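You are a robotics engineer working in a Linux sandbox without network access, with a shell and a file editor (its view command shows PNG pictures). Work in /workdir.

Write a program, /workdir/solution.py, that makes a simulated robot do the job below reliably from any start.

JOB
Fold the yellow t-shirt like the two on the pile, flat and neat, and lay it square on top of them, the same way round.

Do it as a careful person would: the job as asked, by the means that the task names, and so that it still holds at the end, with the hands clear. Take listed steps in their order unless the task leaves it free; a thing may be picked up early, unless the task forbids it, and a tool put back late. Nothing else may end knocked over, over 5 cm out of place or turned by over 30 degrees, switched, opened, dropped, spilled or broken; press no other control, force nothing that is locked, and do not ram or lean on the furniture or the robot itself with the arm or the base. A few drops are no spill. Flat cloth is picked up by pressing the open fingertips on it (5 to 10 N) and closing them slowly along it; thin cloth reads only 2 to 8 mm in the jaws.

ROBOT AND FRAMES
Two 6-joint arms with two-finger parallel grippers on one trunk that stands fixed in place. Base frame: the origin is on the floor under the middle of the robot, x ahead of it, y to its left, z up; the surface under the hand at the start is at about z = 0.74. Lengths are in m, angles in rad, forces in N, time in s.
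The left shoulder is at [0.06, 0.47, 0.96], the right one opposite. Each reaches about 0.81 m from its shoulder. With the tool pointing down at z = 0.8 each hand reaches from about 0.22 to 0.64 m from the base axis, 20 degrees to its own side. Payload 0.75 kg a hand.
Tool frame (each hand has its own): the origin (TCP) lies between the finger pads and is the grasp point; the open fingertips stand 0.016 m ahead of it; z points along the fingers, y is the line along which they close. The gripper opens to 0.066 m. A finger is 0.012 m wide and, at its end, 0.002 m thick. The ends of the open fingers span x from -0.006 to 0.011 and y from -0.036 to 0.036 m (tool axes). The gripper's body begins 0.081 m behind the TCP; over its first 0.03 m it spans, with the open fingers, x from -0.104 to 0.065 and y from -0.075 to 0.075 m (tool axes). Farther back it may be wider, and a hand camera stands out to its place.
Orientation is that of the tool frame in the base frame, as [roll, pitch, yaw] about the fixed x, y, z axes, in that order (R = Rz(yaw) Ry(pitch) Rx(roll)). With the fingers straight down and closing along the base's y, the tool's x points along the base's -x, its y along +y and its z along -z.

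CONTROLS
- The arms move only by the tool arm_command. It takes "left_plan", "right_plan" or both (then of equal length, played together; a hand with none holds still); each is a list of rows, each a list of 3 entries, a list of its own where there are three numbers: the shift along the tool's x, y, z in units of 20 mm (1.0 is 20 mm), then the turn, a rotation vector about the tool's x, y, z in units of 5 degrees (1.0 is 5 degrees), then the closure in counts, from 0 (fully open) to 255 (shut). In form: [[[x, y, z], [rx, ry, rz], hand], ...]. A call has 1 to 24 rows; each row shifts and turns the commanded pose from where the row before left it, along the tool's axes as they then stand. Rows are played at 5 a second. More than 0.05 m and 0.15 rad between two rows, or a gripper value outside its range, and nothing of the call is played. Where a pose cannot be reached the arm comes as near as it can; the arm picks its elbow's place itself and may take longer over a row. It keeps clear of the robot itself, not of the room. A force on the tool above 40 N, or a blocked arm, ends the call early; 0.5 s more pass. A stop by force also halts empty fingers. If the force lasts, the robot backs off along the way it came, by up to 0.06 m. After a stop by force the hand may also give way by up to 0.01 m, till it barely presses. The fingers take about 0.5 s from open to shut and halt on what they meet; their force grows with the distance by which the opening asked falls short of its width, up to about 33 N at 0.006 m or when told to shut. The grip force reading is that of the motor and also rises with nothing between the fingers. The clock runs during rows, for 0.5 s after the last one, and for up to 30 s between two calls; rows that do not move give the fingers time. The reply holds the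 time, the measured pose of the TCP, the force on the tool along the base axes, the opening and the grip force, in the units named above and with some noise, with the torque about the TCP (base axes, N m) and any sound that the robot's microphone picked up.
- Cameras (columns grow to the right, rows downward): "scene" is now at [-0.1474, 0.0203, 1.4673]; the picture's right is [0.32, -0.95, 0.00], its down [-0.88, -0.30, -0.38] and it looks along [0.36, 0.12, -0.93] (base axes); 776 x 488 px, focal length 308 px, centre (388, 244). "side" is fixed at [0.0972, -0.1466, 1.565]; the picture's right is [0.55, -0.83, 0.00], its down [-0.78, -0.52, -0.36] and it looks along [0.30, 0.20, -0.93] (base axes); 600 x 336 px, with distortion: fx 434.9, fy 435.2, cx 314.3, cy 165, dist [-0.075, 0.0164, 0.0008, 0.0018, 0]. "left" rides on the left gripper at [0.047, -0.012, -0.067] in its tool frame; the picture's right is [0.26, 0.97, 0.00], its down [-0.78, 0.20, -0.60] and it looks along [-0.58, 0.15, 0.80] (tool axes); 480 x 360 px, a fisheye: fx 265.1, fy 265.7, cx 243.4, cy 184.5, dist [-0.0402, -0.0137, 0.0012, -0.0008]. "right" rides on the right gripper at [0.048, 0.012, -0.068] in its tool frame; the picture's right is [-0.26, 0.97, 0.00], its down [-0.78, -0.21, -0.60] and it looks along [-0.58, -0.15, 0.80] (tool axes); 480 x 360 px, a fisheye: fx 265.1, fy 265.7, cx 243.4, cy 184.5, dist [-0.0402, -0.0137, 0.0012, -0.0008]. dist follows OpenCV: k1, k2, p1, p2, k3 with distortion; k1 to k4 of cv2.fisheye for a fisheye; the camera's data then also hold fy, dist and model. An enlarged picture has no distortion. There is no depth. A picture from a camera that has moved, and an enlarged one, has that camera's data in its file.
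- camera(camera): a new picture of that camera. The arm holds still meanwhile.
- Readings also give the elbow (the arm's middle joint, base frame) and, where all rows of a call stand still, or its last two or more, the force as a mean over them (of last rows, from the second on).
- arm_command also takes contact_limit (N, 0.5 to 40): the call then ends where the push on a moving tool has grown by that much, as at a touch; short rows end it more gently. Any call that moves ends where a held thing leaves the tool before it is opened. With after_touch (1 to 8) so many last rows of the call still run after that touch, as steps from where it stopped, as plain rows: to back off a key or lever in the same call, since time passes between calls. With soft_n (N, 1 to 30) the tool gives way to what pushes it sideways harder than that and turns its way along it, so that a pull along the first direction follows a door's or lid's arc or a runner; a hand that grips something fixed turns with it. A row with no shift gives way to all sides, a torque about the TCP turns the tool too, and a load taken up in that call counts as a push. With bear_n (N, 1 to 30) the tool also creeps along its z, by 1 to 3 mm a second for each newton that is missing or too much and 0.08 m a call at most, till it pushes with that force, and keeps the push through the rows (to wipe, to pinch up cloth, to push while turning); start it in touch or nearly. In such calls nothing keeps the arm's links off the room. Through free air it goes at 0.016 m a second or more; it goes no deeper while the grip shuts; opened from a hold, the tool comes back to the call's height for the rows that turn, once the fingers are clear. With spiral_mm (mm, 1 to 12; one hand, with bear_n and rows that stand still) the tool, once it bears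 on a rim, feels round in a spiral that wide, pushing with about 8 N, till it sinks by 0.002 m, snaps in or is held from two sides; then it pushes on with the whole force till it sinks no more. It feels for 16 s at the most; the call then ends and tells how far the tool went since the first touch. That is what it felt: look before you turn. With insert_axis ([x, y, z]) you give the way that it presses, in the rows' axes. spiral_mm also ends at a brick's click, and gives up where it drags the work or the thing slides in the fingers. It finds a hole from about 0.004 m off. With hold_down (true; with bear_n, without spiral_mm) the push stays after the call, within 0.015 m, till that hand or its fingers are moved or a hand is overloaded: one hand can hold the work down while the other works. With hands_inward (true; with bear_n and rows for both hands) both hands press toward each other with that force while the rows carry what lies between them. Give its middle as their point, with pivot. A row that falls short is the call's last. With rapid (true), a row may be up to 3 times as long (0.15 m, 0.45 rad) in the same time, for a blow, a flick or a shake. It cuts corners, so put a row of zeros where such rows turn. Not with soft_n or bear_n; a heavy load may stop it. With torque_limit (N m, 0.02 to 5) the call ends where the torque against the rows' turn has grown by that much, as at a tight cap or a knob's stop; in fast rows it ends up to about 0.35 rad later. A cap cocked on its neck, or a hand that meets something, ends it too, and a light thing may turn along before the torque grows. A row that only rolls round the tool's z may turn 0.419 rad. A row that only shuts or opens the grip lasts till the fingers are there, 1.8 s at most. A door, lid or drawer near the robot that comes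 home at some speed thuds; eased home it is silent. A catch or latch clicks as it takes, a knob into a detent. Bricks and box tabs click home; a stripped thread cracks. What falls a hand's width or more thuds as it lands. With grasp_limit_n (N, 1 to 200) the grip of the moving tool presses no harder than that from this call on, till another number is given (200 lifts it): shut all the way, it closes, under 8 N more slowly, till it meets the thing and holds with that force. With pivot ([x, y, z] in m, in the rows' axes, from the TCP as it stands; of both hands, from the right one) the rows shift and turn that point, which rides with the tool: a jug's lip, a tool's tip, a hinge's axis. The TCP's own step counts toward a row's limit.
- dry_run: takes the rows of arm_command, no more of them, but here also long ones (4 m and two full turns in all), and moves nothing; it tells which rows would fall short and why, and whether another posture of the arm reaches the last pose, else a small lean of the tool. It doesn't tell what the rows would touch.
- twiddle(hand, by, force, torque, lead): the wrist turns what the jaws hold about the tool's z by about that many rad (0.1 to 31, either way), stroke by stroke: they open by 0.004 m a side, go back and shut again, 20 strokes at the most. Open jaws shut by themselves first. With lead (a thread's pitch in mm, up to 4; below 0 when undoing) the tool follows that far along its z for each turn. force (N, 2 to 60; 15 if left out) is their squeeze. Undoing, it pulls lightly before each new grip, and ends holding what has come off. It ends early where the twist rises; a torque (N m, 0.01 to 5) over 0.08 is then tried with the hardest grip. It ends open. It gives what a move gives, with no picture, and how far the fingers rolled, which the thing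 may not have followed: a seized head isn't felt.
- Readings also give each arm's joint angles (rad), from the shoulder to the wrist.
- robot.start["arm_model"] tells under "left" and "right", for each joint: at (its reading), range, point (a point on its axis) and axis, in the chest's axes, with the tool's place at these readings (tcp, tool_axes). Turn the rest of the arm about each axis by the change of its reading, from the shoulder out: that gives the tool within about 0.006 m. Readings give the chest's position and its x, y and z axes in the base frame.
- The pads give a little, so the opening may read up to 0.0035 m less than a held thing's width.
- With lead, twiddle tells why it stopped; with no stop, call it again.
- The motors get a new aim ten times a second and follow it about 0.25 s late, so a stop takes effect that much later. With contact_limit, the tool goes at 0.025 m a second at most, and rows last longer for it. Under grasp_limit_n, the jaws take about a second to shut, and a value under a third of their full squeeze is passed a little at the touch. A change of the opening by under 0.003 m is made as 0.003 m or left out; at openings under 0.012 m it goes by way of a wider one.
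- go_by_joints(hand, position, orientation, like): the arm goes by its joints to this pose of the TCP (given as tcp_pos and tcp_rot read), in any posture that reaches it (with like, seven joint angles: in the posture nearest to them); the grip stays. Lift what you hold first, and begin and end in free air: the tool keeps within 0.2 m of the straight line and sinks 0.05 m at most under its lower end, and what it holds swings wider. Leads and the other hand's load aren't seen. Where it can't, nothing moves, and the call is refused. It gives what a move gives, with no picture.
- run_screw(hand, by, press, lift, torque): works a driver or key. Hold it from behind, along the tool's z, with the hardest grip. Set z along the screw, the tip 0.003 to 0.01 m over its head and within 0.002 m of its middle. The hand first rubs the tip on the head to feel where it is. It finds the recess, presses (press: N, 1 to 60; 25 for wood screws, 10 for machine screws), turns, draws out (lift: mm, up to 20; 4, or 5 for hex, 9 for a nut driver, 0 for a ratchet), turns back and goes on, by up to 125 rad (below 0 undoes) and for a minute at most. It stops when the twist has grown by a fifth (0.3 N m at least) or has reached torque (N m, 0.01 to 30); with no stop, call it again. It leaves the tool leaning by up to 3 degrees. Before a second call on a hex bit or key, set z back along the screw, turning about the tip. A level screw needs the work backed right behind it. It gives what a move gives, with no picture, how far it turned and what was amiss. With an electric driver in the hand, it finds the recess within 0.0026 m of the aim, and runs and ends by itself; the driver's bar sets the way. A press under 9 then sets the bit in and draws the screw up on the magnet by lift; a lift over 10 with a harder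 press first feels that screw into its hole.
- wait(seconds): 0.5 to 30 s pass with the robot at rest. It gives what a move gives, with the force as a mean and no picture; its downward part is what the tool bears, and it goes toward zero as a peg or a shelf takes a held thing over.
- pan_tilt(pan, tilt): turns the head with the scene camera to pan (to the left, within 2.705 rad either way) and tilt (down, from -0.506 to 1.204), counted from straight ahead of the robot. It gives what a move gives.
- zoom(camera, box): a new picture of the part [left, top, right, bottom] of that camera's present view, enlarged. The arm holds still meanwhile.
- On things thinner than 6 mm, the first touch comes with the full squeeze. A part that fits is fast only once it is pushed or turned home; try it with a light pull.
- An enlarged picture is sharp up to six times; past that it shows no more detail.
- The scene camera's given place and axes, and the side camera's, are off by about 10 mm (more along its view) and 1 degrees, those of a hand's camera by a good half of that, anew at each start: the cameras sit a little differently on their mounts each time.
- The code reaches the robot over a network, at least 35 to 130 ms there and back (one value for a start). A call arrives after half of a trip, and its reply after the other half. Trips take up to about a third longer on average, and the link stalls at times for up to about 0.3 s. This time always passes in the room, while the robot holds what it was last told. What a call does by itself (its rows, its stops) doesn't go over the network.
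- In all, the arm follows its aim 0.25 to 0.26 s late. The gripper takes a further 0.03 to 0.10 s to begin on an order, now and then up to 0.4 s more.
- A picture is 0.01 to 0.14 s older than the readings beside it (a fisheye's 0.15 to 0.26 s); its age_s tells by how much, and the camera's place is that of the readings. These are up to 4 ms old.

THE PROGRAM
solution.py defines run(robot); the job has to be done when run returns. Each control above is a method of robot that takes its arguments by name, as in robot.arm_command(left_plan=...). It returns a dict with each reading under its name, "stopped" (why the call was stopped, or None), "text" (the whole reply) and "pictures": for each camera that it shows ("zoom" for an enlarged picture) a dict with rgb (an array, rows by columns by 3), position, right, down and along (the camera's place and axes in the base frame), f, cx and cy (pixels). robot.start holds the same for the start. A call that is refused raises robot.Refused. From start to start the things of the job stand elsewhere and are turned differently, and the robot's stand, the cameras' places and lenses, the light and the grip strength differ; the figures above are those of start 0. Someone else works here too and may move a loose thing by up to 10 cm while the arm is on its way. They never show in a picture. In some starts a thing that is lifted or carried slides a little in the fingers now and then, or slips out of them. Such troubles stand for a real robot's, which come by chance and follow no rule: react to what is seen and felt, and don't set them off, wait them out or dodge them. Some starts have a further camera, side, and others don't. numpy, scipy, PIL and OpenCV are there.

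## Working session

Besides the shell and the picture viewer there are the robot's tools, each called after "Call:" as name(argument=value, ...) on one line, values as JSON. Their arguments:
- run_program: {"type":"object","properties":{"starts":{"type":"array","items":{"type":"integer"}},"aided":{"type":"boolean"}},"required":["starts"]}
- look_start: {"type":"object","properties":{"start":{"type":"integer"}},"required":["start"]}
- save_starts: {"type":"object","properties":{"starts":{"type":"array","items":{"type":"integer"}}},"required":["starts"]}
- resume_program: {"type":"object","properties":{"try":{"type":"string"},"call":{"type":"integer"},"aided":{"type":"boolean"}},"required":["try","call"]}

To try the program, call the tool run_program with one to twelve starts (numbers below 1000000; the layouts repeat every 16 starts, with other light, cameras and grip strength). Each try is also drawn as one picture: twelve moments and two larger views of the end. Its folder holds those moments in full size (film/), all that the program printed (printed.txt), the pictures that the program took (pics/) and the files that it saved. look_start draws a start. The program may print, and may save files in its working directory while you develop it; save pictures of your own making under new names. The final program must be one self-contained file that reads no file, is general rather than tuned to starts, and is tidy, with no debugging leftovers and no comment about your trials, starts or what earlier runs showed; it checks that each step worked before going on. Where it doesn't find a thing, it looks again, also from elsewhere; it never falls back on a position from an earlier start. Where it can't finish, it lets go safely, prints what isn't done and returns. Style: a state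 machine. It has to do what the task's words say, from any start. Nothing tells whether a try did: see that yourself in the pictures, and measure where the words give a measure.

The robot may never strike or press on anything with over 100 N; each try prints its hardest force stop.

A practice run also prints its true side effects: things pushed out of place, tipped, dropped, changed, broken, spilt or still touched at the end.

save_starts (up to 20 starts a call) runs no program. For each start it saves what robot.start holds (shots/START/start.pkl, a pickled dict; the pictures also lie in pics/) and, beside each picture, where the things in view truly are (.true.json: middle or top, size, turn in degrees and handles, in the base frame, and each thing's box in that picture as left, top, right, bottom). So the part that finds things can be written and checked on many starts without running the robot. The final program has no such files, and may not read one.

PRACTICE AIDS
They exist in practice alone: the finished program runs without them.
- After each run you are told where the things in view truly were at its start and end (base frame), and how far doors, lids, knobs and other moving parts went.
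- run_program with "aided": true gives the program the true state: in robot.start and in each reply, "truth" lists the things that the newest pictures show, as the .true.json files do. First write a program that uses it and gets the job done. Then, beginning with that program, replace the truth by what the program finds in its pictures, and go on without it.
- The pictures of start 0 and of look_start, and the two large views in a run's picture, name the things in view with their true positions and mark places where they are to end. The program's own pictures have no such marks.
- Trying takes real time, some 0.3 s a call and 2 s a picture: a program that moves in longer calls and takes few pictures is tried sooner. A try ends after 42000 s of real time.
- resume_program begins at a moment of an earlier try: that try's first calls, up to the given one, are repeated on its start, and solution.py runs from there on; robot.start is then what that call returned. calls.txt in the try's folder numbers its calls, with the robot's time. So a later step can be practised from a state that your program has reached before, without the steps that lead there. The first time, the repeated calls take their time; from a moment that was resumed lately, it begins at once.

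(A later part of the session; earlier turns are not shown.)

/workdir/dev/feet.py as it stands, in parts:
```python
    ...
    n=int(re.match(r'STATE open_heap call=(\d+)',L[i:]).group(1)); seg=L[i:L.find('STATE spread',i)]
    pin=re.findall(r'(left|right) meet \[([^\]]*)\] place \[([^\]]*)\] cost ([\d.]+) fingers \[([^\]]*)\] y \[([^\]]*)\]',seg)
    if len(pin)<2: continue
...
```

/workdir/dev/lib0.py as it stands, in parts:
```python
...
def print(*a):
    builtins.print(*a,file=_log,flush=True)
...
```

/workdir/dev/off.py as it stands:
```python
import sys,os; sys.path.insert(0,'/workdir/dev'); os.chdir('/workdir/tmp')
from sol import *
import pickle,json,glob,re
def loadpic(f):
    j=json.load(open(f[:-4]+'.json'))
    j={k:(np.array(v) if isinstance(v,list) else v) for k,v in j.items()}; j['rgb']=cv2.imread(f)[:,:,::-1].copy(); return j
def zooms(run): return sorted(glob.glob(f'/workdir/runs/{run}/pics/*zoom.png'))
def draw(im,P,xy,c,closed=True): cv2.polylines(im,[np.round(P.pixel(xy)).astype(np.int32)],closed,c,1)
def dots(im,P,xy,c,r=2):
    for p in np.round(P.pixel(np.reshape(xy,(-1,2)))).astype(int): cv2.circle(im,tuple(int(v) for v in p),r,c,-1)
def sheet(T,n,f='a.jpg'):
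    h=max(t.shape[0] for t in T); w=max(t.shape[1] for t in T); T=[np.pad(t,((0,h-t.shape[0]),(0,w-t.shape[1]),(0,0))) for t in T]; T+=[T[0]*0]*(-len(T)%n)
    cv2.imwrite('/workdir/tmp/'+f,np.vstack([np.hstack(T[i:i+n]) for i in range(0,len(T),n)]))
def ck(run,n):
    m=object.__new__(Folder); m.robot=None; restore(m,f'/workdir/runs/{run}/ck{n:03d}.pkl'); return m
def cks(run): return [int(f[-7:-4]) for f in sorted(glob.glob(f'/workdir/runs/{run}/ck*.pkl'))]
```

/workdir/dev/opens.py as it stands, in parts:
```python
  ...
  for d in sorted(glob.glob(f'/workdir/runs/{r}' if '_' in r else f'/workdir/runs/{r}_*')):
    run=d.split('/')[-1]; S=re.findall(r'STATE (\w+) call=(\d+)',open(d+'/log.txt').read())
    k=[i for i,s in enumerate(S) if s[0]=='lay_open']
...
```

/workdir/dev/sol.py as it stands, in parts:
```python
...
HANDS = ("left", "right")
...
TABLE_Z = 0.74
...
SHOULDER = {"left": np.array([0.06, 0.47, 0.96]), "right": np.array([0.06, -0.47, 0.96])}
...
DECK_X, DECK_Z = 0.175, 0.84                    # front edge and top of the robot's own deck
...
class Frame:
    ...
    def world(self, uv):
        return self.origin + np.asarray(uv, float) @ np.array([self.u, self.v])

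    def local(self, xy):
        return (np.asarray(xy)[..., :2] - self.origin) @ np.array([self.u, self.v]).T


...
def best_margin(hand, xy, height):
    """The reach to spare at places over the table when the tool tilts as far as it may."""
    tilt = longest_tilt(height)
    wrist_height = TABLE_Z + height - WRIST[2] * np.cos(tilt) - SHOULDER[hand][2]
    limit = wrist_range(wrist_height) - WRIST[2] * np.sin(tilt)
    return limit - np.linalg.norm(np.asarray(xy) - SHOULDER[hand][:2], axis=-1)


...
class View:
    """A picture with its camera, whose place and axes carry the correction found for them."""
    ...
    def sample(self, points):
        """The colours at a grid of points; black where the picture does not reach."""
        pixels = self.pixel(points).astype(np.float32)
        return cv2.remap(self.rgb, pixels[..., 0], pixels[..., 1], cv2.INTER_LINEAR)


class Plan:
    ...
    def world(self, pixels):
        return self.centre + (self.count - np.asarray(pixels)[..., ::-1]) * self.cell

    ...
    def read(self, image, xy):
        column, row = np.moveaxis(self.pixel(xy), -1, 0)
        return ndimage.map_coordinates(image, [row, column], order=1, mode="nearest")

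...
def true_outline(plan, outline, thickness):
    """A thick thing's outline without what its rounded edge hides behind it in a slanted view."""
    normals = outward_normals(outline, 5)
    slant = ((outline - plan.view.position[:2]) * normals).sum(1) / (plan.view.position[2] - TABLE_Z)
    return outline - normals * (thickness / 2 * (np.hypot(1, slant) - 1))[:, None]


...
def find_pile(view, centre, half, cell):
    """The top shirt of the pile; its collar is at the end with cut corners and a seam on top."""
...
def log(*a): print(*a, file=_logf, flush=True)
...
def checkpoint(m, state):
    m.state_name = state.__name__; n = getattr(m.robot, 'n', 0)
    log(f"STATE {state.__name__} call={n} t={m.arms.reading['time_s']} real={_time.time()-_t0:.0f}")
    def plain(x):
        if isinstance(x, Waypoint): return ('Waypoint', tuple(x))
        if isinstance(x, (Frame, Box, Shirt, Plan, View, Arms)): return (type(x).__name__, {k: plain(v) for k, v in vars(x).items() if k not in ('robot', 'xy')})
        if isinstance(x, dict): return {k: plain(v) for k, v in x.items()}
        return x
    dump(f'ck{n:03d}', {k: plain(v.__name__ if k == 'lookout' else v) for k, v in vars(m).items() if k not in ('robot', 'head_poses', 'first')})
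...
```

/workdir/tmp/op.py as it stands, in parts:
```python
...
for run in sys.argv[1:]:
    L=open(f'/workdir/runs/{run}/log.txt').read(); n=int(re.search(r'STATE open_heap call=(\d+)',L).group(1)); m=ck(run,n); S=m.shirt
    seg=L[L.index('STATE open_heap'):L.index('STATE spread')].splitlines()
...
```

View /workdir/tmp/a.jpg

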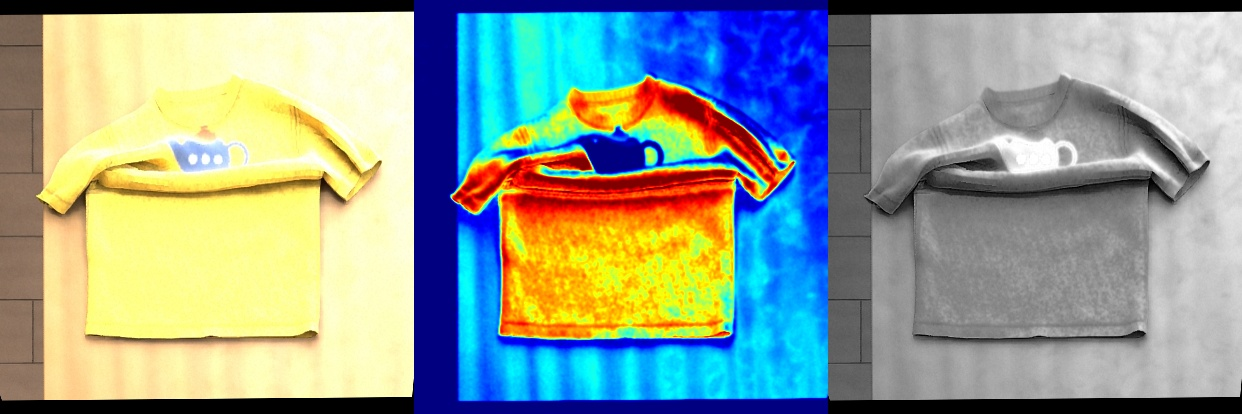

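```bash
cd /workdir/dev; cat spans.py; cat > stretch.py <<'E'
import sys,re,glob,numpy as np
for f in sorted(sum([glob.glob(f'/workdir/runs/{r}_start*/log.txt') for r in sys.argv[1:]],[])):
    L=open(f).read().splitlines()
    for i,l in enumerate(L):
        if l.startswith('STATE stretch_crease'):
            out=[]
            for k in L[i+1:]:
                if k.startswith('STATE'): nxt=k.split()[1]; break
                p=re.findall(r'[lr]:\[([^\]]*)\] lag\[([^\]]*)\] F\[([^\]]*)\] o=([\d.]+)',k)
                if len(p)==2:
                    a,b=[np.array(x[0].split(),float) for x in p]; la,lb=[np.array(x[1].split(),float)/1000 for x in p]
                    out.append(f"{1000*np.linalg.norm(a-b):.0f}/{1000*(np.linalg.norm(a-la-b+lb)-np.linalg.norm(a-b)):.0f}"); o=[x[3] for x in p]
            col=[x for x in L[:i] if x.startswith('   collar')][-1].split('[')[1].split(']')[0]
            st=[x for x in L[i:] if x.startswith('   strip [')][:1]
            print(f.split('/')[3][:3],f.split('/')[3][-3:],o,col,' '.join(out),nxt,st[0][9:24] if st else '')
E
python3 stretch.py 064 069
```

```text
import re,glob,numpy as np,sys
for d in sorted(glob.glob('/workdir/runs/0[3-9]*_start*')):
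    try: L=open(d+'/log.txt').read().splitlines()
    except: continue
    for i,l in enumerate(L):
        if l.startswith('STATE stretch_crease'):
            out=[]
            for k in L[i+1:i+12]:
                if k.startswith('STATE'): break
                m=re.findall(r'[lr]:\[([^\]]*)\] lag\[([^\]]*)\]',k)
                if len(m)==2:
                    p=[np.array(a.split(),float) for a,_ in m]; g=[np.array(b.split(),float)/1000 for _,b in m]
                    s=np.linalg.norm(p[0]-p[1]); a=np.linalg.norm(p[0]-g[0]-p[1]+g[1])
                    out.append(f'{s:.3f}({(a-s)*1000:.0f})')
            print(d[-12:],*out)
064 164 ['4.2', '3.8'] 0.005 0.081 239/5 266/4 282/6 303/4 317/8 325/-0 331/7 337/16 tuck_sides [0.152 0.376] [
064 165 ['3.4', '3.4'] 0.009 0.071 232/10 269/1 283/6 301/5 315/9 317/8 323/16 tuck_sides [0.161 0.372] [
064 166 ['3.5', '5.0'] 0.007 0.065 256/8 266/5 279/9 298/9 316/9 326/-2 333/6 339/14 tuck_sides [0.145 0.376] [
064 167 ['2.7', '3.4'] 0.006 0.072 230/13 265/7 279/10 298/8 313/12 318/6 322/17 tuck_sides [0.159 0.376] [
064 168 ['4.6', '2.7'] 0.007 0.058 283/-1 279/3 293/3 307/3 324/2 327/-3 333/6 340/14 344/23 tuck_sides [0.152 0.37 ] [
064 169 ['3.6', '3.2'] 0.006 0.077 243/3 268/2 281/8 302/5 319/6 325/1 331/8 338/15 tuck_sides [0.152 0.37 ] [
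064 171 ['3.2', '3.2'] 0.02  0.093 228/3 270/1 284/6 304/3 320/4 327/-3 332/7 340/14 344/22 tuck_sides [0.162 0.375] [
064 172 ['3.2', '3.0'] 0.009 0.09  233/4 269/2 284/5 303/4 322/4 324/1 332/7 339/15 tuck_sides [0.157 0.378] [
064 173 ['3.2', '2.9'] 0.014 0.084 238/3 271/-0 282/7 303/5 320/5 327/-2 333/6 340/14 345/23 tuck_sides [0.152 0.377] [
064 174 ['2.9', '2.9'] 0.022 0.098 223/5 271/-0 284/6 302/5 321/4 328/-4 332/6 338/14 tuck_sides [0.158 0.383] [
064 175 ['4.4', '3.0'] 0.018 0.112 207/-3 276/-6 287/2 310/-3 323/2 327/-1 332/7 338/15 tuck_sides [0.155 0.366] [
069 176 ['2.9', '2.9'] 0.01  0.087 243/4 266/4 285/4 304/4 322/3 325/-0 334/5 343/9 352/16 tuck_sides [0.167 0.377] [
069 177 ['3.7', '3.9'] 0.019 0.073 247/5 266/5 285/5 304/4 319/5 326/-1 335/5 339/15 tuck_sides [0.166 0.386] [
069 178 ['4.0', '4.2'] 0.008 0.073 259/2 271/1 286/3 304/3 321/4 325/-1 330/8 337/17 tuck_sides [0.166 0.366] [
069 180 ['3.7', '4.1'] 0.004 0.09  226/4 272/-0 285/4 303/3 321/4 326/-0 329/10 337/17 tuck_sides [0.17  0.369] [
069 181 ['4.4', '3.9'] 0.007 0.055 267/4 269/2 286/4 303/5 321/4 326/-1 335/4 344/9 349/19 tuck_sides [0.164 0.38 ] [
069 182 ['3.4', '4.4'] 0.004 0.064 266/-2 271/-0 287/2 306/-0 322/2 330/-5 335/3 343/11 350/18 tuck_sides [0.173 0.373] [
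069 183 ['4.4', '3.6'] 0.008 0.081 213/9 269/1 280/10 289/18 301/23 drop_crease 
069 184 ['3.5', '3.2'] 0.018 0.036 289/-1 290/-0 295/6 309/3 322/4 329/-3 336/4 343/11 349/18 tuck_sides [0.172 0.38 ] [
069 185 ['3.4', '3.2'] 0.009 0.069 251/4 267/5 284/5 302/5 320/5 325/-1 330/9 336/16 tuck_sides [0.172 0.373] [
069 187 ['3.5', '3.1'] 0.016 0.098 227/2 271/-1 285/4 307/-0 321/4 328/-3 332/8 337/15 tuck_sides [0.17  0.371] [
```

```bash
cd /workdir/dev; cat shape.py skew.py; python3 skew.py 064; python3 skew.py 069; python3 shape.py 069
```

```text
"""shape.py RUN... : packet outlines in the pile's frame"""
from off import *
T=[]
for r in sys.argv[1:]:
  for d in sorted(glob.glob(f'/workdir/runs/{r}' if '_' in r else f'/workdir/runs/{r}_*')):
    run=d.split('/')[-1]; L=open(d+'/log.txt').read()
    n=re.findall(r'STATE finish call=(\d+)',L); s=re.findall(r'  strip \[([\d.]+)',L)
    if not n or 'STATE check_pile' not in L: continue
    try: m=ck(run,int(n[0]))
    except Exception as e: print(run,e); continue
    o=true_outline(m.shirt.plan,m.shirt.outline,.026); p=m.pile.frame.local(o)*1000
    lo,hi=p.min(0),p.max(0); R=cv2.minAreaRect(p.astype(np.float32)); A=cv2.contourArea(p.astype(np.float32))
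    E=[np.array([np.max(sd*p[np.abs(p[:,1]-v)<5,0],initial=0) for v in range(-70,71,10)]) for sd in (-1,1)]
    print(run[:3],run[9:],'strip',s[-1] if s else '',f'u {lo[0]:.0f} {hi[0]:.0f} v {lo[1]:.0f} {hi[1]:.0f} size {hi[0]-lo[0]:.0f}x{hi[1]-lo[1]:.0f} minrect {min(R[1]):.0f}x{max(R[1]):.0f} fill {A/R[1][0]/R[1][1]:.2f} median w {np.median(E[0]+E[1]):.0f} fold w {(E[0]+E[1])[-2]:.0f} out {E[0].max()-np.median(E[0]):.0f} {E[1].max()-np.median(E[1]):.0f}')
    g=np.stack(np.meshgrid(np.arange(-150,150),np.arange(-150,150)),-1)/1000; W=m.pile.frame.world(g)
    im=np.ascontiguousarray(m.shirt.plan.view.sample(np.dstack([W,np.full((300,300),TABLE_Z+.055)]))[:,:,::-1])
    cv2.rectangle(im,(60,50),(240,249),(0,0,255),1); cv2.rectangle(im,(35,25),(265,274),(255,255,255),1); cv2.putText(im,run.replace('start',''),(3,13),0,.45,(255,0,0),1); T.append(im)
sheet(T,6)
from off import *
for r in sys.argv[1:]:
  for d in sorted(glob.glob(f'/workdir/runs/{r}_*')):
    run=d.split('/')[-1]; L=open(d+'/log.txt').read()
    n=re.findall(r'STATE take_strip call=(\d+)',L)
    if not n or 'STATE check_pile' not in L: continue
    m=ck(run,int(n[-1])); f=m.frame
    e=np.array([m.shirt.side_edge(f,s,.06,.345) for s in SIDES])*1000; w=e.sum(0)
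    seg=L[L.rindex('STATE take_strip'):L.rindex('STATE lay_on_pile')]
    tips={}; out=[]
    for l in seg.splitlines():
        if l.startswith('  . '):
            for h,p,o in re.findall(r'([lr]):\[([^\]]*)\].*?o=([\d.]+)',l): tips[h]=(f.local(np.array(p.split(),float))*1000,float(o))
        if l.startswith('   roll'): td={h:tips[h][0] for h in tips}; 
    rolls=re.findall(r'(left|right) (-?[\d.]+) T',seg)
    print(run[:3],run[9:],'w collar/mid/hem',w[[1,13,-1]].round(),'touch dv',round(td['l'][1]-td['r'][1]),'shut dv',round(tips['l'][0][1]-tips['r'][0][1]),'o',tips['l'][1],tips['r'][1],'rolls',[a[0]+b for a,b in rolls])
064 164 w collar/mid/hem [133. 147. 154.] touch dv -1 shut dv -2 o 6.7 6.5 rolls ['l-0.1', 'r-0.1']
064 165 w collar/mid/hem [163. 157. 148.] touch dv 3 shut dv 0 o 6.8 5.4 rolls ['l0.2', 'r0.1', 'r-3.5']
064 166 w collar/mid/hem [142. 146. 144.] touch dv 1 shut dv 2 o 6.8 7.0 rolls ['l0.2', 'r-0.5']
064 167 w collar/mid/hem [159. 158. 146.] touch dv 5 shut dv 3 o 6.5 7.6 rolls ['l0.5', 'r-0.4', 'r-4.1', 'r2.6']
064 168 w collar/mid/hem [144. 149. 153.] touch dv -1 shut dv -9 o 6.5 6.5 rolls ['l-0.3', 'r-0.1']
064 169 w collar/mid/hem [136. 149. 148.] touch dv 1 shut dv -1 o 6.4 5.6 rolls ['l0.1', 'r-0.2', 'l-3.0']
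064 171 w collar/mid/hem [149. 158. 159.] touch dv -2 shut dv -1 o 6.3 6.3 rolls ['l0.4', 'r-0.2']
064 172 w collar/mid/hem [153. 154. 154.] touch dv -1 shut dv 0 o 7.0 6.2 rolls ['l0.1', 'r-0.4']
064 173 w collar/mid/hem [138. 143. 160.] touch dv -3 shut dv 0 o 6.1 6.1 rolls ['l0.6', 'r0.2', 'r-2.9', 'r2.9']
064 174 w collar/mid/hem [151. 154. 156.] touch dv 0 shut dv -2 o 6.2 6.8 rolls ['l0.1', 'r-0.5']
064 175 w collar/mid/hem [148. 156. 153.] touch dv -2 shut dv -3 o 6.7 6.3 rolls ['l-0.4', 'r-0.1']
069 176 w collar/mid/hem [166. 161. 163.] touch dv 3 shut dv 2 o 6.5 5.5 rolls ['l-0.1', 'r0.5']
069 177 w collar/mid/hem [168. 163. 157.] touch dv -1 shut dv 4 o 5.3 5.7 rolls ['l-0.3', 'r-0.4']
069 178 w collar/mid/hem [164. 165. 164.] touch dv -2 shut dv 2 o 7.0 6.7 rolls ['l0.0', 'r0.2']
069 180 w collar/mid/hem [169. 169. 161.] touch dv 0 shut dv -2 o 5.6 7.0 rolls ['l-0.2', 'r0.0']
069 181 w collar/mid/hem [153. 155. 168.] touch dv 5 shut dv -2 o 5.3 6.9 rolls ['l-0.0', 'r-0.1', 'l-3.1', 'r-3.7']
069 182 w collar/mid/hem [156. 165. 175.] touch dv -4 shut dv -1 o 6.5 6.2 rolls ['l-0.4', 'r0.6']
069 184 w collar/mid/hem [154. 160. 174.] touch dv 0 shut dv -4 o 6.5 5.7 rolls ['l-0.2', 'r0.1', 'l-3.1']
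069 185 w collar/mid/hem [160. 171. 165.] touch dv 2 shut dv -1 o 6.0 6.7 rolls ['l-0.0', 'r0.0']
069 187 w collar/mid/hem [167. 169. 163.] touch dv -4 shut dv -2 o 7.2 7.4 rolls ['l-0.2', 'r0.0']
069 176 strip 0.167 u -62 122 v -94 117 size 184x211 minrect 184x211 fill 0.84 median w 173 fold w 163 out 5 7
069 177 strip 0.166 u -85 79 v -89 112 size 164x201 minrect 164x200 fill 0.88 median w 160 fold w 159 out 2 2
069 178 strip 0.166 u -100 84 v -97 104 size 184x201 minrect 185x199 fill 0.87 median w 173 fold w 168 out 4 4
069 180 strip 0.17 u -102 80 v -96 112 size 182x208 minrect 182x207 fill 0.86 median w 172 fold w 168 out 8 2
069 181 strip 0.164 u -93 97 v -97 106 size 190x203 minrect 180x210 fill 0.83 median w 174 fold w 164 out 4 15
069 182 strip 0.173 u -80 105 v -86 122 size 184x208 minrect 182x206 fill 0.86 median w 172 fold w 165 out 2 8
069 184 strip 0.172 u -87 85 v -101 100 size 172x201 minrect 170x201 fill 0.89 median w 166 fold w 167 out 1 5
069 185 strip 0.172 u -102 92 v -97 111 size 194x208 minrect 193x208 fill 0.88 median w 190 fold w 188 out 3 1
069 187 strip 0.17 u -76 104 v -95 115 size 179x210 minrect 181x207 fill 0.83 median w 166 fold w 163 out 8 6
```

```bash
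cd /workdir/dev; cat > shape2.py <<'E'
"""shape2.py RUN... : packets as first seen in check_pile, 400 px tiles"""
from off import *
T=[]
for r in sys.argv[1:]:
  for d in sorted(glob.glob(f'/workdir/runs/{r}' if '_' in r else f'/workdir/runs/{r}_*')):
    run=d.split('/')[-1]; L=open(d+'/log.txt').read()
    n=re.findall(r'STATE (?:finish|square_up) call=(\d+)',L); s=re.findall(r'  strip \[([\d.]+)',L)
    if not n or 'STATE check_pile' not in L: continue
    m=ck(run,int(n[0]))
    o=true_outline(m.shirt.plan,m.shirt.outline,.026); p=m.pile.frame.local(o)*1000
    lo,hi=p.min(0),p.max(0)
    E=[np.array([np.max(sd*p[np.abs(p[:,1]-v)<5,0],initial=0) for v in range(-80,81,20)]) for sd in (-1,1)]
    print(run[:3],run[9:],'strip',s[-1] if s else '',f'u {lo[0]:.0f} {hi[0]:.0f} v {lo[1]:.0f} {hi[1]:.0f} size {hi[0]-lo[0]:.0f}x{hi[1]-lo[1]:.0f}',E[0].round().astype(int),E[1].round().astype(int))
    g=np.stack(np.meshgrid(np.arange(-150,150),np.arange(-150,150)),-1)/1100; W=m.pile.frame.world(g)
    im=np.ascontiguousarray(m.shirt.plan.view.sample(np.dstack([W,np.full((300,300),TABLE_Z+.055)]))[:,:,::-1])
    cv2.putText(im,run.replace('start',''),(3,13),0,.45,(255,0,0),1); T.append(im)
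sheet(T,5)
E
python3 shape2.py 064 069
```

```text
064 164 strip 0.152 u -82 94 v -102 109 size 176x211 [82 80 79 78 77 75 77 78 76] [61 65 93 94 92 86 81 73 70]
064 165 strip 0.161 u -87 95 v -102 101 size 182x204 [84 86 85 85 86 86 87 86 84] [95 93 90 85 83 82 80 77 76]
064 166 strip 0.145 u -74 95 v -96 113 size 169x209 [72 74 74 73 71 70 68 69 68] [94 95 94 90 87 84 82 82 80]
064 167 strip 0.16 u -95 94 v -94 112 size 189x207 [67 82 95 94 95 92 88 84 81] [81 87 94 93 89 87 85 87 85]
064 168 strip 0.152 u -89 84 v -99 101 size 173x200 [82 88 89 86 83 81 81 79 80] [83 84 83 82 83 79 76 72 69]
064 169 strip 0.152 u -92 74 v -104 105 size 166x210 [91 87 89 89 89 86 84 84 84] [66 71 73 73 74 72 72 73 73]
064 171 strip 0.162 u -89 84 v -93 106 size 174x198 [89 88 87 85 84 85 84 84 80] [77 81 84 84 83 81 80 79 80]
064 172 strip 0.157 u -86 82 v -104 97 size 168x201 [86 86 86 84 81 81 84 82 80] [77 82 82 81 80 80 76 75 78]
064 173 strip 0.152 u -109 78 v -98 111 size 186x209 [ 81  89 109 103  98  94  89  88  84] [74 77 78 77 75 73 72 70 67]
064 174 strip 0.158 u -92 108 v -94 101 size 199x195 [89 92 90 88 85 80 82 84 84] [ 95 108 104  99  94  89  83  78  71]
064 175 strip 0.155 u -93 86 v -103 103 size 179x206 [92 93 91 89 87 85 85 85 80] [82 84 86 85 81 77 77 74 72]
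069 176 strip 0.167 u -98 99 v -100 110 size 197x211 [92 98 97 92 87 82 81 77 77] [99 99 98 94 91 88 86 84 84]
069 177 strip 0.166 u -85 79 v -89 112 size 164x201 [84 84 85 83 85 82 83 83 82] [26 79 78 77 77 78 78 75 73]
069 178 strip 0.166 u -110 80 v -97 103 size 191x200 [ 97 108 110 107  95  98  99  99  99] [74 79 80 79 76 75 73 70 70]
069 180 strip 0.17 u -107 80 v -95 112 size 187x207 [ 70  97 105 107 106  96  89  93  89] [74 78 79 80 78 76 75 76 79]
069 181 strip 0.164 u -92 101 v -96 106 size 193x203 [79 81 88 90 92 90 88 88 89] [ 78 101  98  95  93  88  82  78  72]
069 182 strip 0.173 u -98 104 v -95 112 size 202x207 [53 96 98 96 91 87 83 83 77] [ 90  93  95 102 104 101  98  92  87]
069 184 strip 0.172 u -87 85 v -101 100 size 172x201 [80 85 86 85 84 86 87 87 87] [85 85 82 81 78 79 79 81 73]
069 185 strip 0.172 u -108 88 v -98 110 size 196x208 [ 70 102 108 107 106 104 104 102  98] [81 85 86 86 87 87 86 86 88]
069 187 strip 0.17 u -96 102 v -95 110 size 199x205 [79 96 96 90 85 81 81 83 80] [ 90  94  96 102 101  97  93  88  89]
```

View /workdir/tmp/a.jpg

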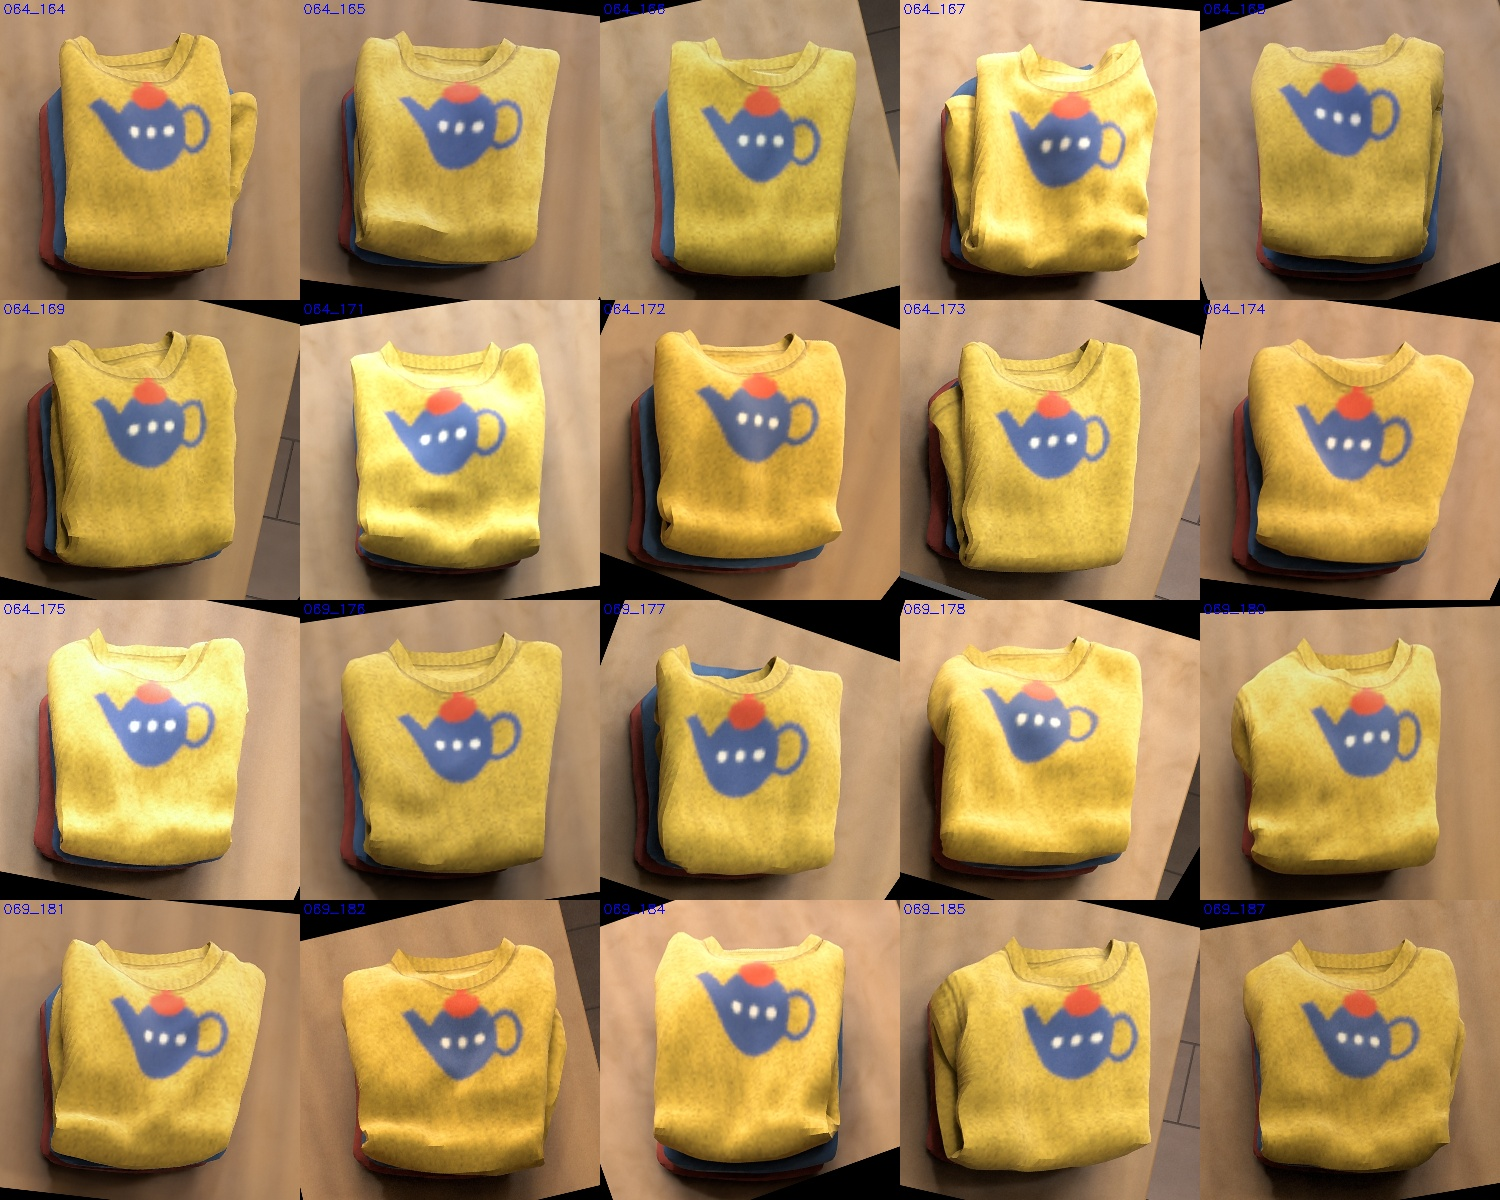

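Call:
look_start(start=10)

```text
time_s: 0.0
left_tcp_pos: [0.3471, 0.0558, 0.9655]
left_tcp_rot: [3.126, -0.011, 3.136]
left_ft_force: [-0.1, 0.1, -0.3]
left_ft_torque: [-0.03, 0.02, 0.0]
left_opening: 0.066
left_finger_force: 0.0
left_joint angles: [0.965, 0.553, 0.0, 1.079, 0.0, 1.529, 0.958]
left_elbow: [0.179, 0.299, 1.1839]
right_tcp_pos: [0.3411, -0.242, 1.0774]
right_tcp_rot: [-3.131, -0.011, 3.141]
right_ft_force: [-0.7, -0.1, 0.3]
right_ft_torque: [0.01, 0.0, 0.0]
right_opening: 0.066
right_finger_force: 0.1
right_joint angles: [0.682, 0.021, 0.0, 1.487, -0.002, 1.649, 0.681]
right_elbow: [0.111, -0.428, 1.2592]
chest position: [-0.0001, -0.0001, 0.96]
chest axes: [[1.0, -0.0002, 0.0], [0.0002, 1.0, 0.0], [0.0, 0.0, 1.0]]
head pan, tilt: [-0.119, 0.817]
pictures: runs/070_start10/pics/000_scene.png, runs/070_start10/pics/000_right.png, runs/070_start10/pics/000_left.png, runs/070_start10/pics/000_side.png
```

```bash
cd /workdir/dev; cat layouts.py | head -40; python3 - <<'E'
import pickle,numpy as np
np.set_printoptions(precision=3,suppress=True,linewidth=200)
L=pickle.load(open('/workdir/tmp/layouts.pkl','rb'))
for k,v in (L.items() if isinstance(L,dict) else enumerate(L)): print(k,{a:np.round(b,3).tolist() for a,b in v.items() if np.size(b)<12} if isinstance(v,dict) else [np.round(x,3).tolist() if np.size(x)<12 else None for x in v])
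E
grep -v "^  \. " ../runs/069_start186/log.txt | head -30; ls ../runs/069_start186/ ../runs/069_start186/pics
```

```text
from off import *
L={}
for n in range(16):
    t=json.load(open(glob.glob(f'/workdir/shots/{n}/pics/*scene*.true.json')[0]))['things']
    b=[x for x in t if 'blue' in x['name']][0]; y=[x for x in t if 'yellow' in x['name']][0]
    if os.path.exists(f'../runs/005_start{n}/data.pkl'): v=View(pickle.load(open(f'../runs/005_start{n}/data.pkl','rb'))['wide'])
    elif n in (4,6,9): v=View(loadpic(zooms({4:'013_start20',6:'018_start22',9:'018_start25'}[n])[0]))
    else: v=View(loadpic(glob.glob(f'/workdir/shots/{n}/pics/*scene.png')[0]))
    table=find_table(Plan(v,[.5,0],.65,.004,0)); p=find_pile(v,[.5,0],.65,.003); heap=Shirt(Plan(v,[.45,0],.5,.002)).outline
    d=np.array(b['centre'][:2])-p.frame.origin
    L[n]=(table+d,p.outline+d,heap+d)
pickle.dump(L,open('layouts.pkl','wb'))
T=[]
for n,(t,p,h) in L.items():
    im=np.full((260,300,3),255,np.uint8); px=lambda xy:np.round(np.stack([150-xy[:,1]*230,250-xy[:,0]*230],1)).astype(np.int32)
    cv2.fillPoly(im,[px(t)],(150,190,220)); cv2.fillPoly(im,[px(p)],(200,120,60)); cv2.fillPoly(im,[px(h)],(0,210,240))
    cv2.fillPoly(im,[px(np.array([[0,-.6],[0,.6],[DECK_X,.6],[DECK_X,-.6]]))],(90,90,90))
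    for hand in HANDS:
        for r in (.6,.73,.815): cv2.circle(im,tuple(int(x) for x in px(SHOULDER[hand][None])[0]),int(r*230),(0,0,0),1)
    cv2.putText(im,str(n),(3,15),0,.6,(0,0,255),2); T.append(im)
sheet(T,6)
0 [[[1.562, -0.445], [1.534, 0.355], [0.222, 0.355], [0.222, -0.445]], None, None]
1 [[[1.715, -0.471], [1.674, 0.317], [0.256, 0.317], [0.242, -0.471]], None, None]
2 [[[1.731, -0.324], [1.69, 0.46], [0.289, 0.46], [0.275, -0.324]], None, None]
3 [[[1.534, -0.419], [1.534, 0.352], [0.214, 0.352], [0.214, -0.442]], None, None]
4 [[[1.576, -0.423], [1.617, 0.357], [0.226, 0.357], [0.213, -0.423]], None, None]
5 [[[1.595, -0.429], [1.595, 0.367], [0.212, 0.343], [0.226, -0.453]], None, None]
6 [[[1.584, -0.33], [1.626, 0.462], [0.218, 0.462], [0.218, -0.33]], None, None]
7 [[[1.622, -0.586], [1.609, 0.201], [0.228, 0.201], [0.243, -0.61]], None, None]
8 [[[1.606, -0.323], [1.634, 0.47], [0.213, 0.445], [0.227, -0.347]], None, None]
9 [[[1.58, -0.423], [1.539, 0.356], [0.212, 0.356], [0.226, -0.447]], None, None]
10 [[[1.599, -0.722], [0.674, 0.27], [0.099, -0.285], [1.087, -1.272]], None, None]
11 [[[1.542, -0.427], [1.501, 0.349], [0.22, 0.349], [0.22, -0.427]], None, None]
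12 [[[1.665, -0.411], [1.61, 0.372], [0.226, 0.348], [0.24, -0.436]], None, None]
13 [[[1.551, -0.425], [1.524, 0.354], [0.222, 0.354], [0.222, -0.448]], None, None]
14 [[[1.64, -0.42], [1.653, 0.355], [0.219, 0.355], [0.219, -0.445]], None, None]
15 [[[1.638, -0.334], [1.597, 0.454], [0.214, 0.454], [0.214, -0.334]], None, None]
STATE survey call=0 t=0.0 real=0
   pile ends [30.19  31.718 33.14  31.612] [0.837 0.819 1.605 0.738]
   camera 4 [ 0.004 -0.001  0.004  0.02  -0.008 -0.013 -0.005 -0.001  0.005  0.001] cost 4.2 worst 2.4 mm
STATE assess call=8 t=9.1 real=30
   pile ends [29.614 31.562 34.533 32.585] [0.794 0.814 1.628 0.764]
   pile ends [27.355 33.173 35.654 29.836] [0.816 0.777 1.688 0.719]
STATE finish call=12 t=12.4 real=43
../runs/069_start186/:
calls.txt
ck000.pkl
ck008.pkl
ck012.pkl
film
film.png
log.txt
mont0.jpg
pics
printed.txt
solution.py
v00_assess.jpg

../runs/069_start186/pics:
000_left.json
000_left.png
000_right.json
000_right.png
000_scene.json
000_scene.png
000_side.json
000_side.png
003_scene.json
003_scene.png
004_zoom.json
004_zoom.png
006_zoom.json
006_zoom.png
008_zoom.json
008_zoom.png
011_zoom.json
011_zoom.png
012_zoom.json
012_zoom.png
013_zoom.json
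013_zoom.png
```

View /workdir/runs/070_start10/pics/000_scene.png

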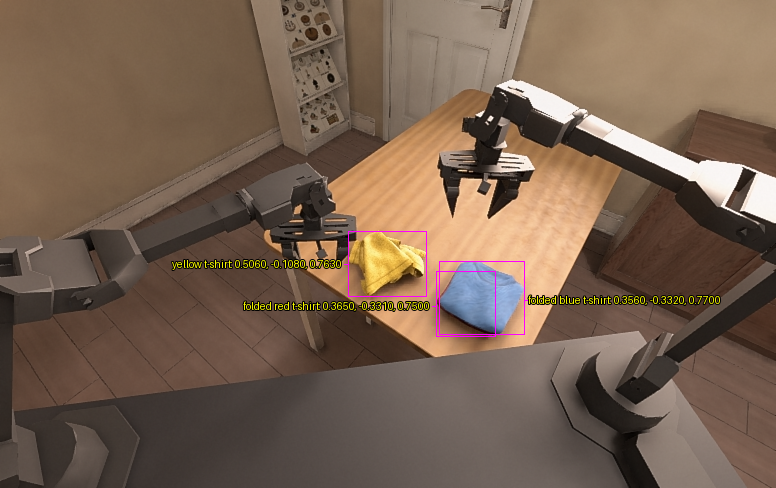

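```bash
cd /workdir/dev; cat > l10.py <<'E'
from off import *
m=ck('069_start186',12)
print(m.table, m.pile)
wide=View(loadpic(zooms('069_start186')[3]),m.correction)
p=find_pile(wide,[.5,0],.65,.003); print(p.frame.origin,p.frame.v,p.size)
S=800; k=700
im=np.full((S,S+300,3),255,np.uint8); px=lambda xy:np.round(np.stack([450-xy[:,1]*k,S-20-xy[:,0]*k],1)).astype(np.int32)
cv2.fillPoly(im,[px(m.table)],(150,190,220)); cv2.fillPoly(im,[px(p.outline)],(200,120,60)); cv2.fillPoly(im,[px(m.shirt.outline)],(0,210,240))
cv2.arrowedLine(im,tuple(px(p.frame.origin[None])[0].tolist()),tuple(px((p.frame.origin-.08*p.frame.v)[None])[0].tolist()),(0,0,0),2)
cv2.fillPoly(im,[px(np.array([[0,-.6],[0,.6],[DECK_X,.6],[DECK_X,-.6]]))],(90,90,90))
for hand in HANDS:
    for h,c in ((0,(0,0,255)),(.08,(0,128,0)),(.27,(255,0,0))):
        r=best_margin(hand,SHOULDER[hand][:2],h); print(h,r); cv2.circle(im,tuple(int(x) for x in px(SHOULDER[hand][None])[0]),int(r*k),c,1)
cv2.imwrite('/workdir/tmp/a.jpg',im)
E
python3 l10.py
```

```text
[[ 1.601 -0.735]
 [ 0.672  0.27 ]
 [ 0.095 -0.281]
 [ 1.067 -1.244]] None
[ 0.342 -0.309] [-0.749  0.663] [0.162 0.174]
0 0.7305699050013094
0.08 0.7797871448251485
0.27 0.8124050382506496
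0 0.7305699050013094
0.08 0.7797871448251485
0.27 0.8124050382506496
```

View /workdir/tmp/a.jpg

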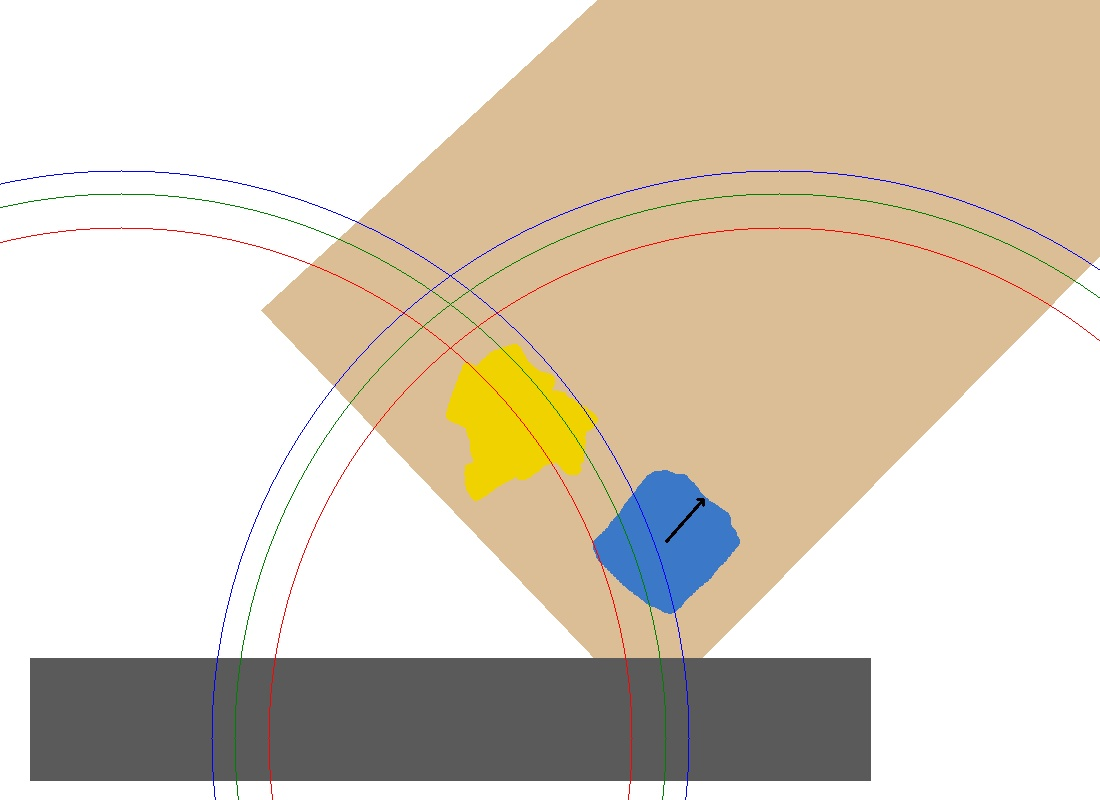

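```bash
cd /workdir/dev; cat pick.py; ls ../runs/069_start183 | grep jpg; cat > v183.py <<'E'
from off import *
T=[]
for run,ns in (('069_start183',(32,55,71,87)),('054_start144',None),('060_start160',None)):
    L=open(f'/workdir/runs/{run}/log.txt').read()
    print(run,re.findall(r'STATE (\w+) call=(\d+)',L))
    if ns is None: ns=[int(n) for s,n in re.findall(r'STATE (hang_by_crease|choose_opening|hang_by_edge|take_strip) call=(\d+)',L)][1:5]
    ns=(list(ns)+[ns[-1]]*4)[:4]
    for n in ns:
        m=ck(run,n); P=m.shirt.plan; im=P.rgb[:,:,::-1].copy()
        seg=L[L.index(f' call={n} '):]; g=re.search(r'pinch (.*)',seg)
        if g:
            for xy in re.findall(r'meet \[([^\]]*)\]',g.group(1)): dots(im,P,np.array(xy.split(),float),(0,0,255),3)
        im=cv2.resize(im,(390,390)); cv2.putText(im,f'{run} {n}',(3,13),0,.5,(255,0,0),1); T.append(im)
sheet(T,4)
E
python3 v183.py
```

```text
"""pick.py cols size run:i,j,k ...  -> tmp/a.jpg"""
import sys,cv2,glob,numpy as np
cols,S=int(sys.argv[1]),int(sys.argv[2]); T=[]
for a in sys.argv[3:]:
    r,ids=a.split(':')
    for d in sorted(glob.glob(f'/workdir/runs/{r}')):
        fs=sorted(glob.glob(d+'/v[0-9]*.jpg'))
        sel=[f for f in fs if any((i.isdigit() and int(i)==int(f.split('/')[-1][1:3])) or (not i.isdigit() and i in f.split('/')[-1]) for i in ids.split(','))]
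        for f in sel:
            im=cv2.imread(f); k=min(S/im.shape[1],S/im.shape[0]); im=cv2.resize(im,None,fx=k,fy=k,interpolation=cv2.INTER_AREA)[:S,:S]
            o=np.zeros((S,S,3),np.uint8); o[:im.shape[0],:im.shape[1]]=im
            cv2.putText(o,d.split('/')[-1].replace('start','')+' '+f.split('/')[-1][1:-4],(3,13),0,.42,(255,0,0),1); T.append(o)
T+=[T[0]*0]*(-len(T)%cols)
cv2.imwrite('/workdir/tmp/a.jpg',np.vstack([np.hstack(T[i:i+cols]) for i in range(0,len(T),cols)]))
mont0.jpg
v00_assess.jpg
v01_hang.jpg
v02_assess.jpg
v03_assess.jpg
v04_hang.jpg
v05_assess.jpg
v06_hang.jpg
v07_assess.jpg
v08_hang.jpg
v09_assess.jpg
v10_assess.jpg
069_start183 [('survey', '0'), ('assess', '8'), ('choose_opening', '12'), ('open_heap', '12'), ('spread', '18'), ('lay_open', '26'), ('assess', '28'), ('hang_by_crease', '32'), ('stretch_crease', '44'), ('drop_crease', '49'), ('assess', '51'), ('choose_opening', '55'), ('open_heap', '55'), ('spread', '61'), ('lay_open', '65'), ('assess', '67'), ('choose_opening', '71'), ('open_heap', '71'), ('spread', '78'), ('lay_open', '81'), ('assess', '83'), ('choose_opening', '87'), ('open_heap', '87'), ('spread', '102'), ('lay_open', '105'), ('assess', '107'), ('choose_opening', '111'), ('hang_by_sleeves', '111'), ('recover', '129'), ('release', '129'), ('assess', '133'), ('choose_opening', '137'), ('open_heap', '137')]
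054_start144 [('survey', '0'), ('assess', '8'), ('choose_opening', '12'), ('open_heap', '12'), ('spread', '19'), ('recover', '41'), ('release', '42'), ('assess', '46'), ('choose_opening', '50'), ('open_heap', '50'), ('spread', '55'), ('lay_open', '62'), ('assess', '64'), ('choose_opening', '68'), ('open_heap', '68'), ('spread', '73'), ('lay_open', '79'), ('assess', '81'), ('choose_opening', '85'), ('open_heap', '85'), ('spread', '89'), ('lay_open', '93'), ('assess', '95'), ('choose_opening', '99'), ('open_heap', '99'), ('spread', '103'), ('lay_open', '107'), ('assess', '109'), ('choose_opening', '113'), ('open_heap', '113')]
060_start160 [('survey', '0'), ('assess', '8'), ('choose_opening', '12'), ('open_heap', '12'), ('draw_off_pile', '12'), ('assess', '18'), ('choose_opening', '22'), ('open_heap', '22'), ('spread', '27'), ('lay_open', '35'), ('assess', '37'), ('hang_by_crease', '41'), ('stretch_crease', '45'), ('recover', '47'), ('release', '50'), ('assess', '54'), ('choose_opening', '58'), ('open_heap', '58'), ('spread', '62'), ('lay_open', '69'), ('assess', '71'), ('choose_opening', '75'), ('open_heap', '75'), ('spread', '88'), ('lay_open', '93'), ('assess', '95'), ('choose_opening', '99'), ('open_heap', '99'), ('spread', '103'), ('lay_open', '106'), ('assess', '108'), ('choose_opening', '112'), ('open_heap', '112')]
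```

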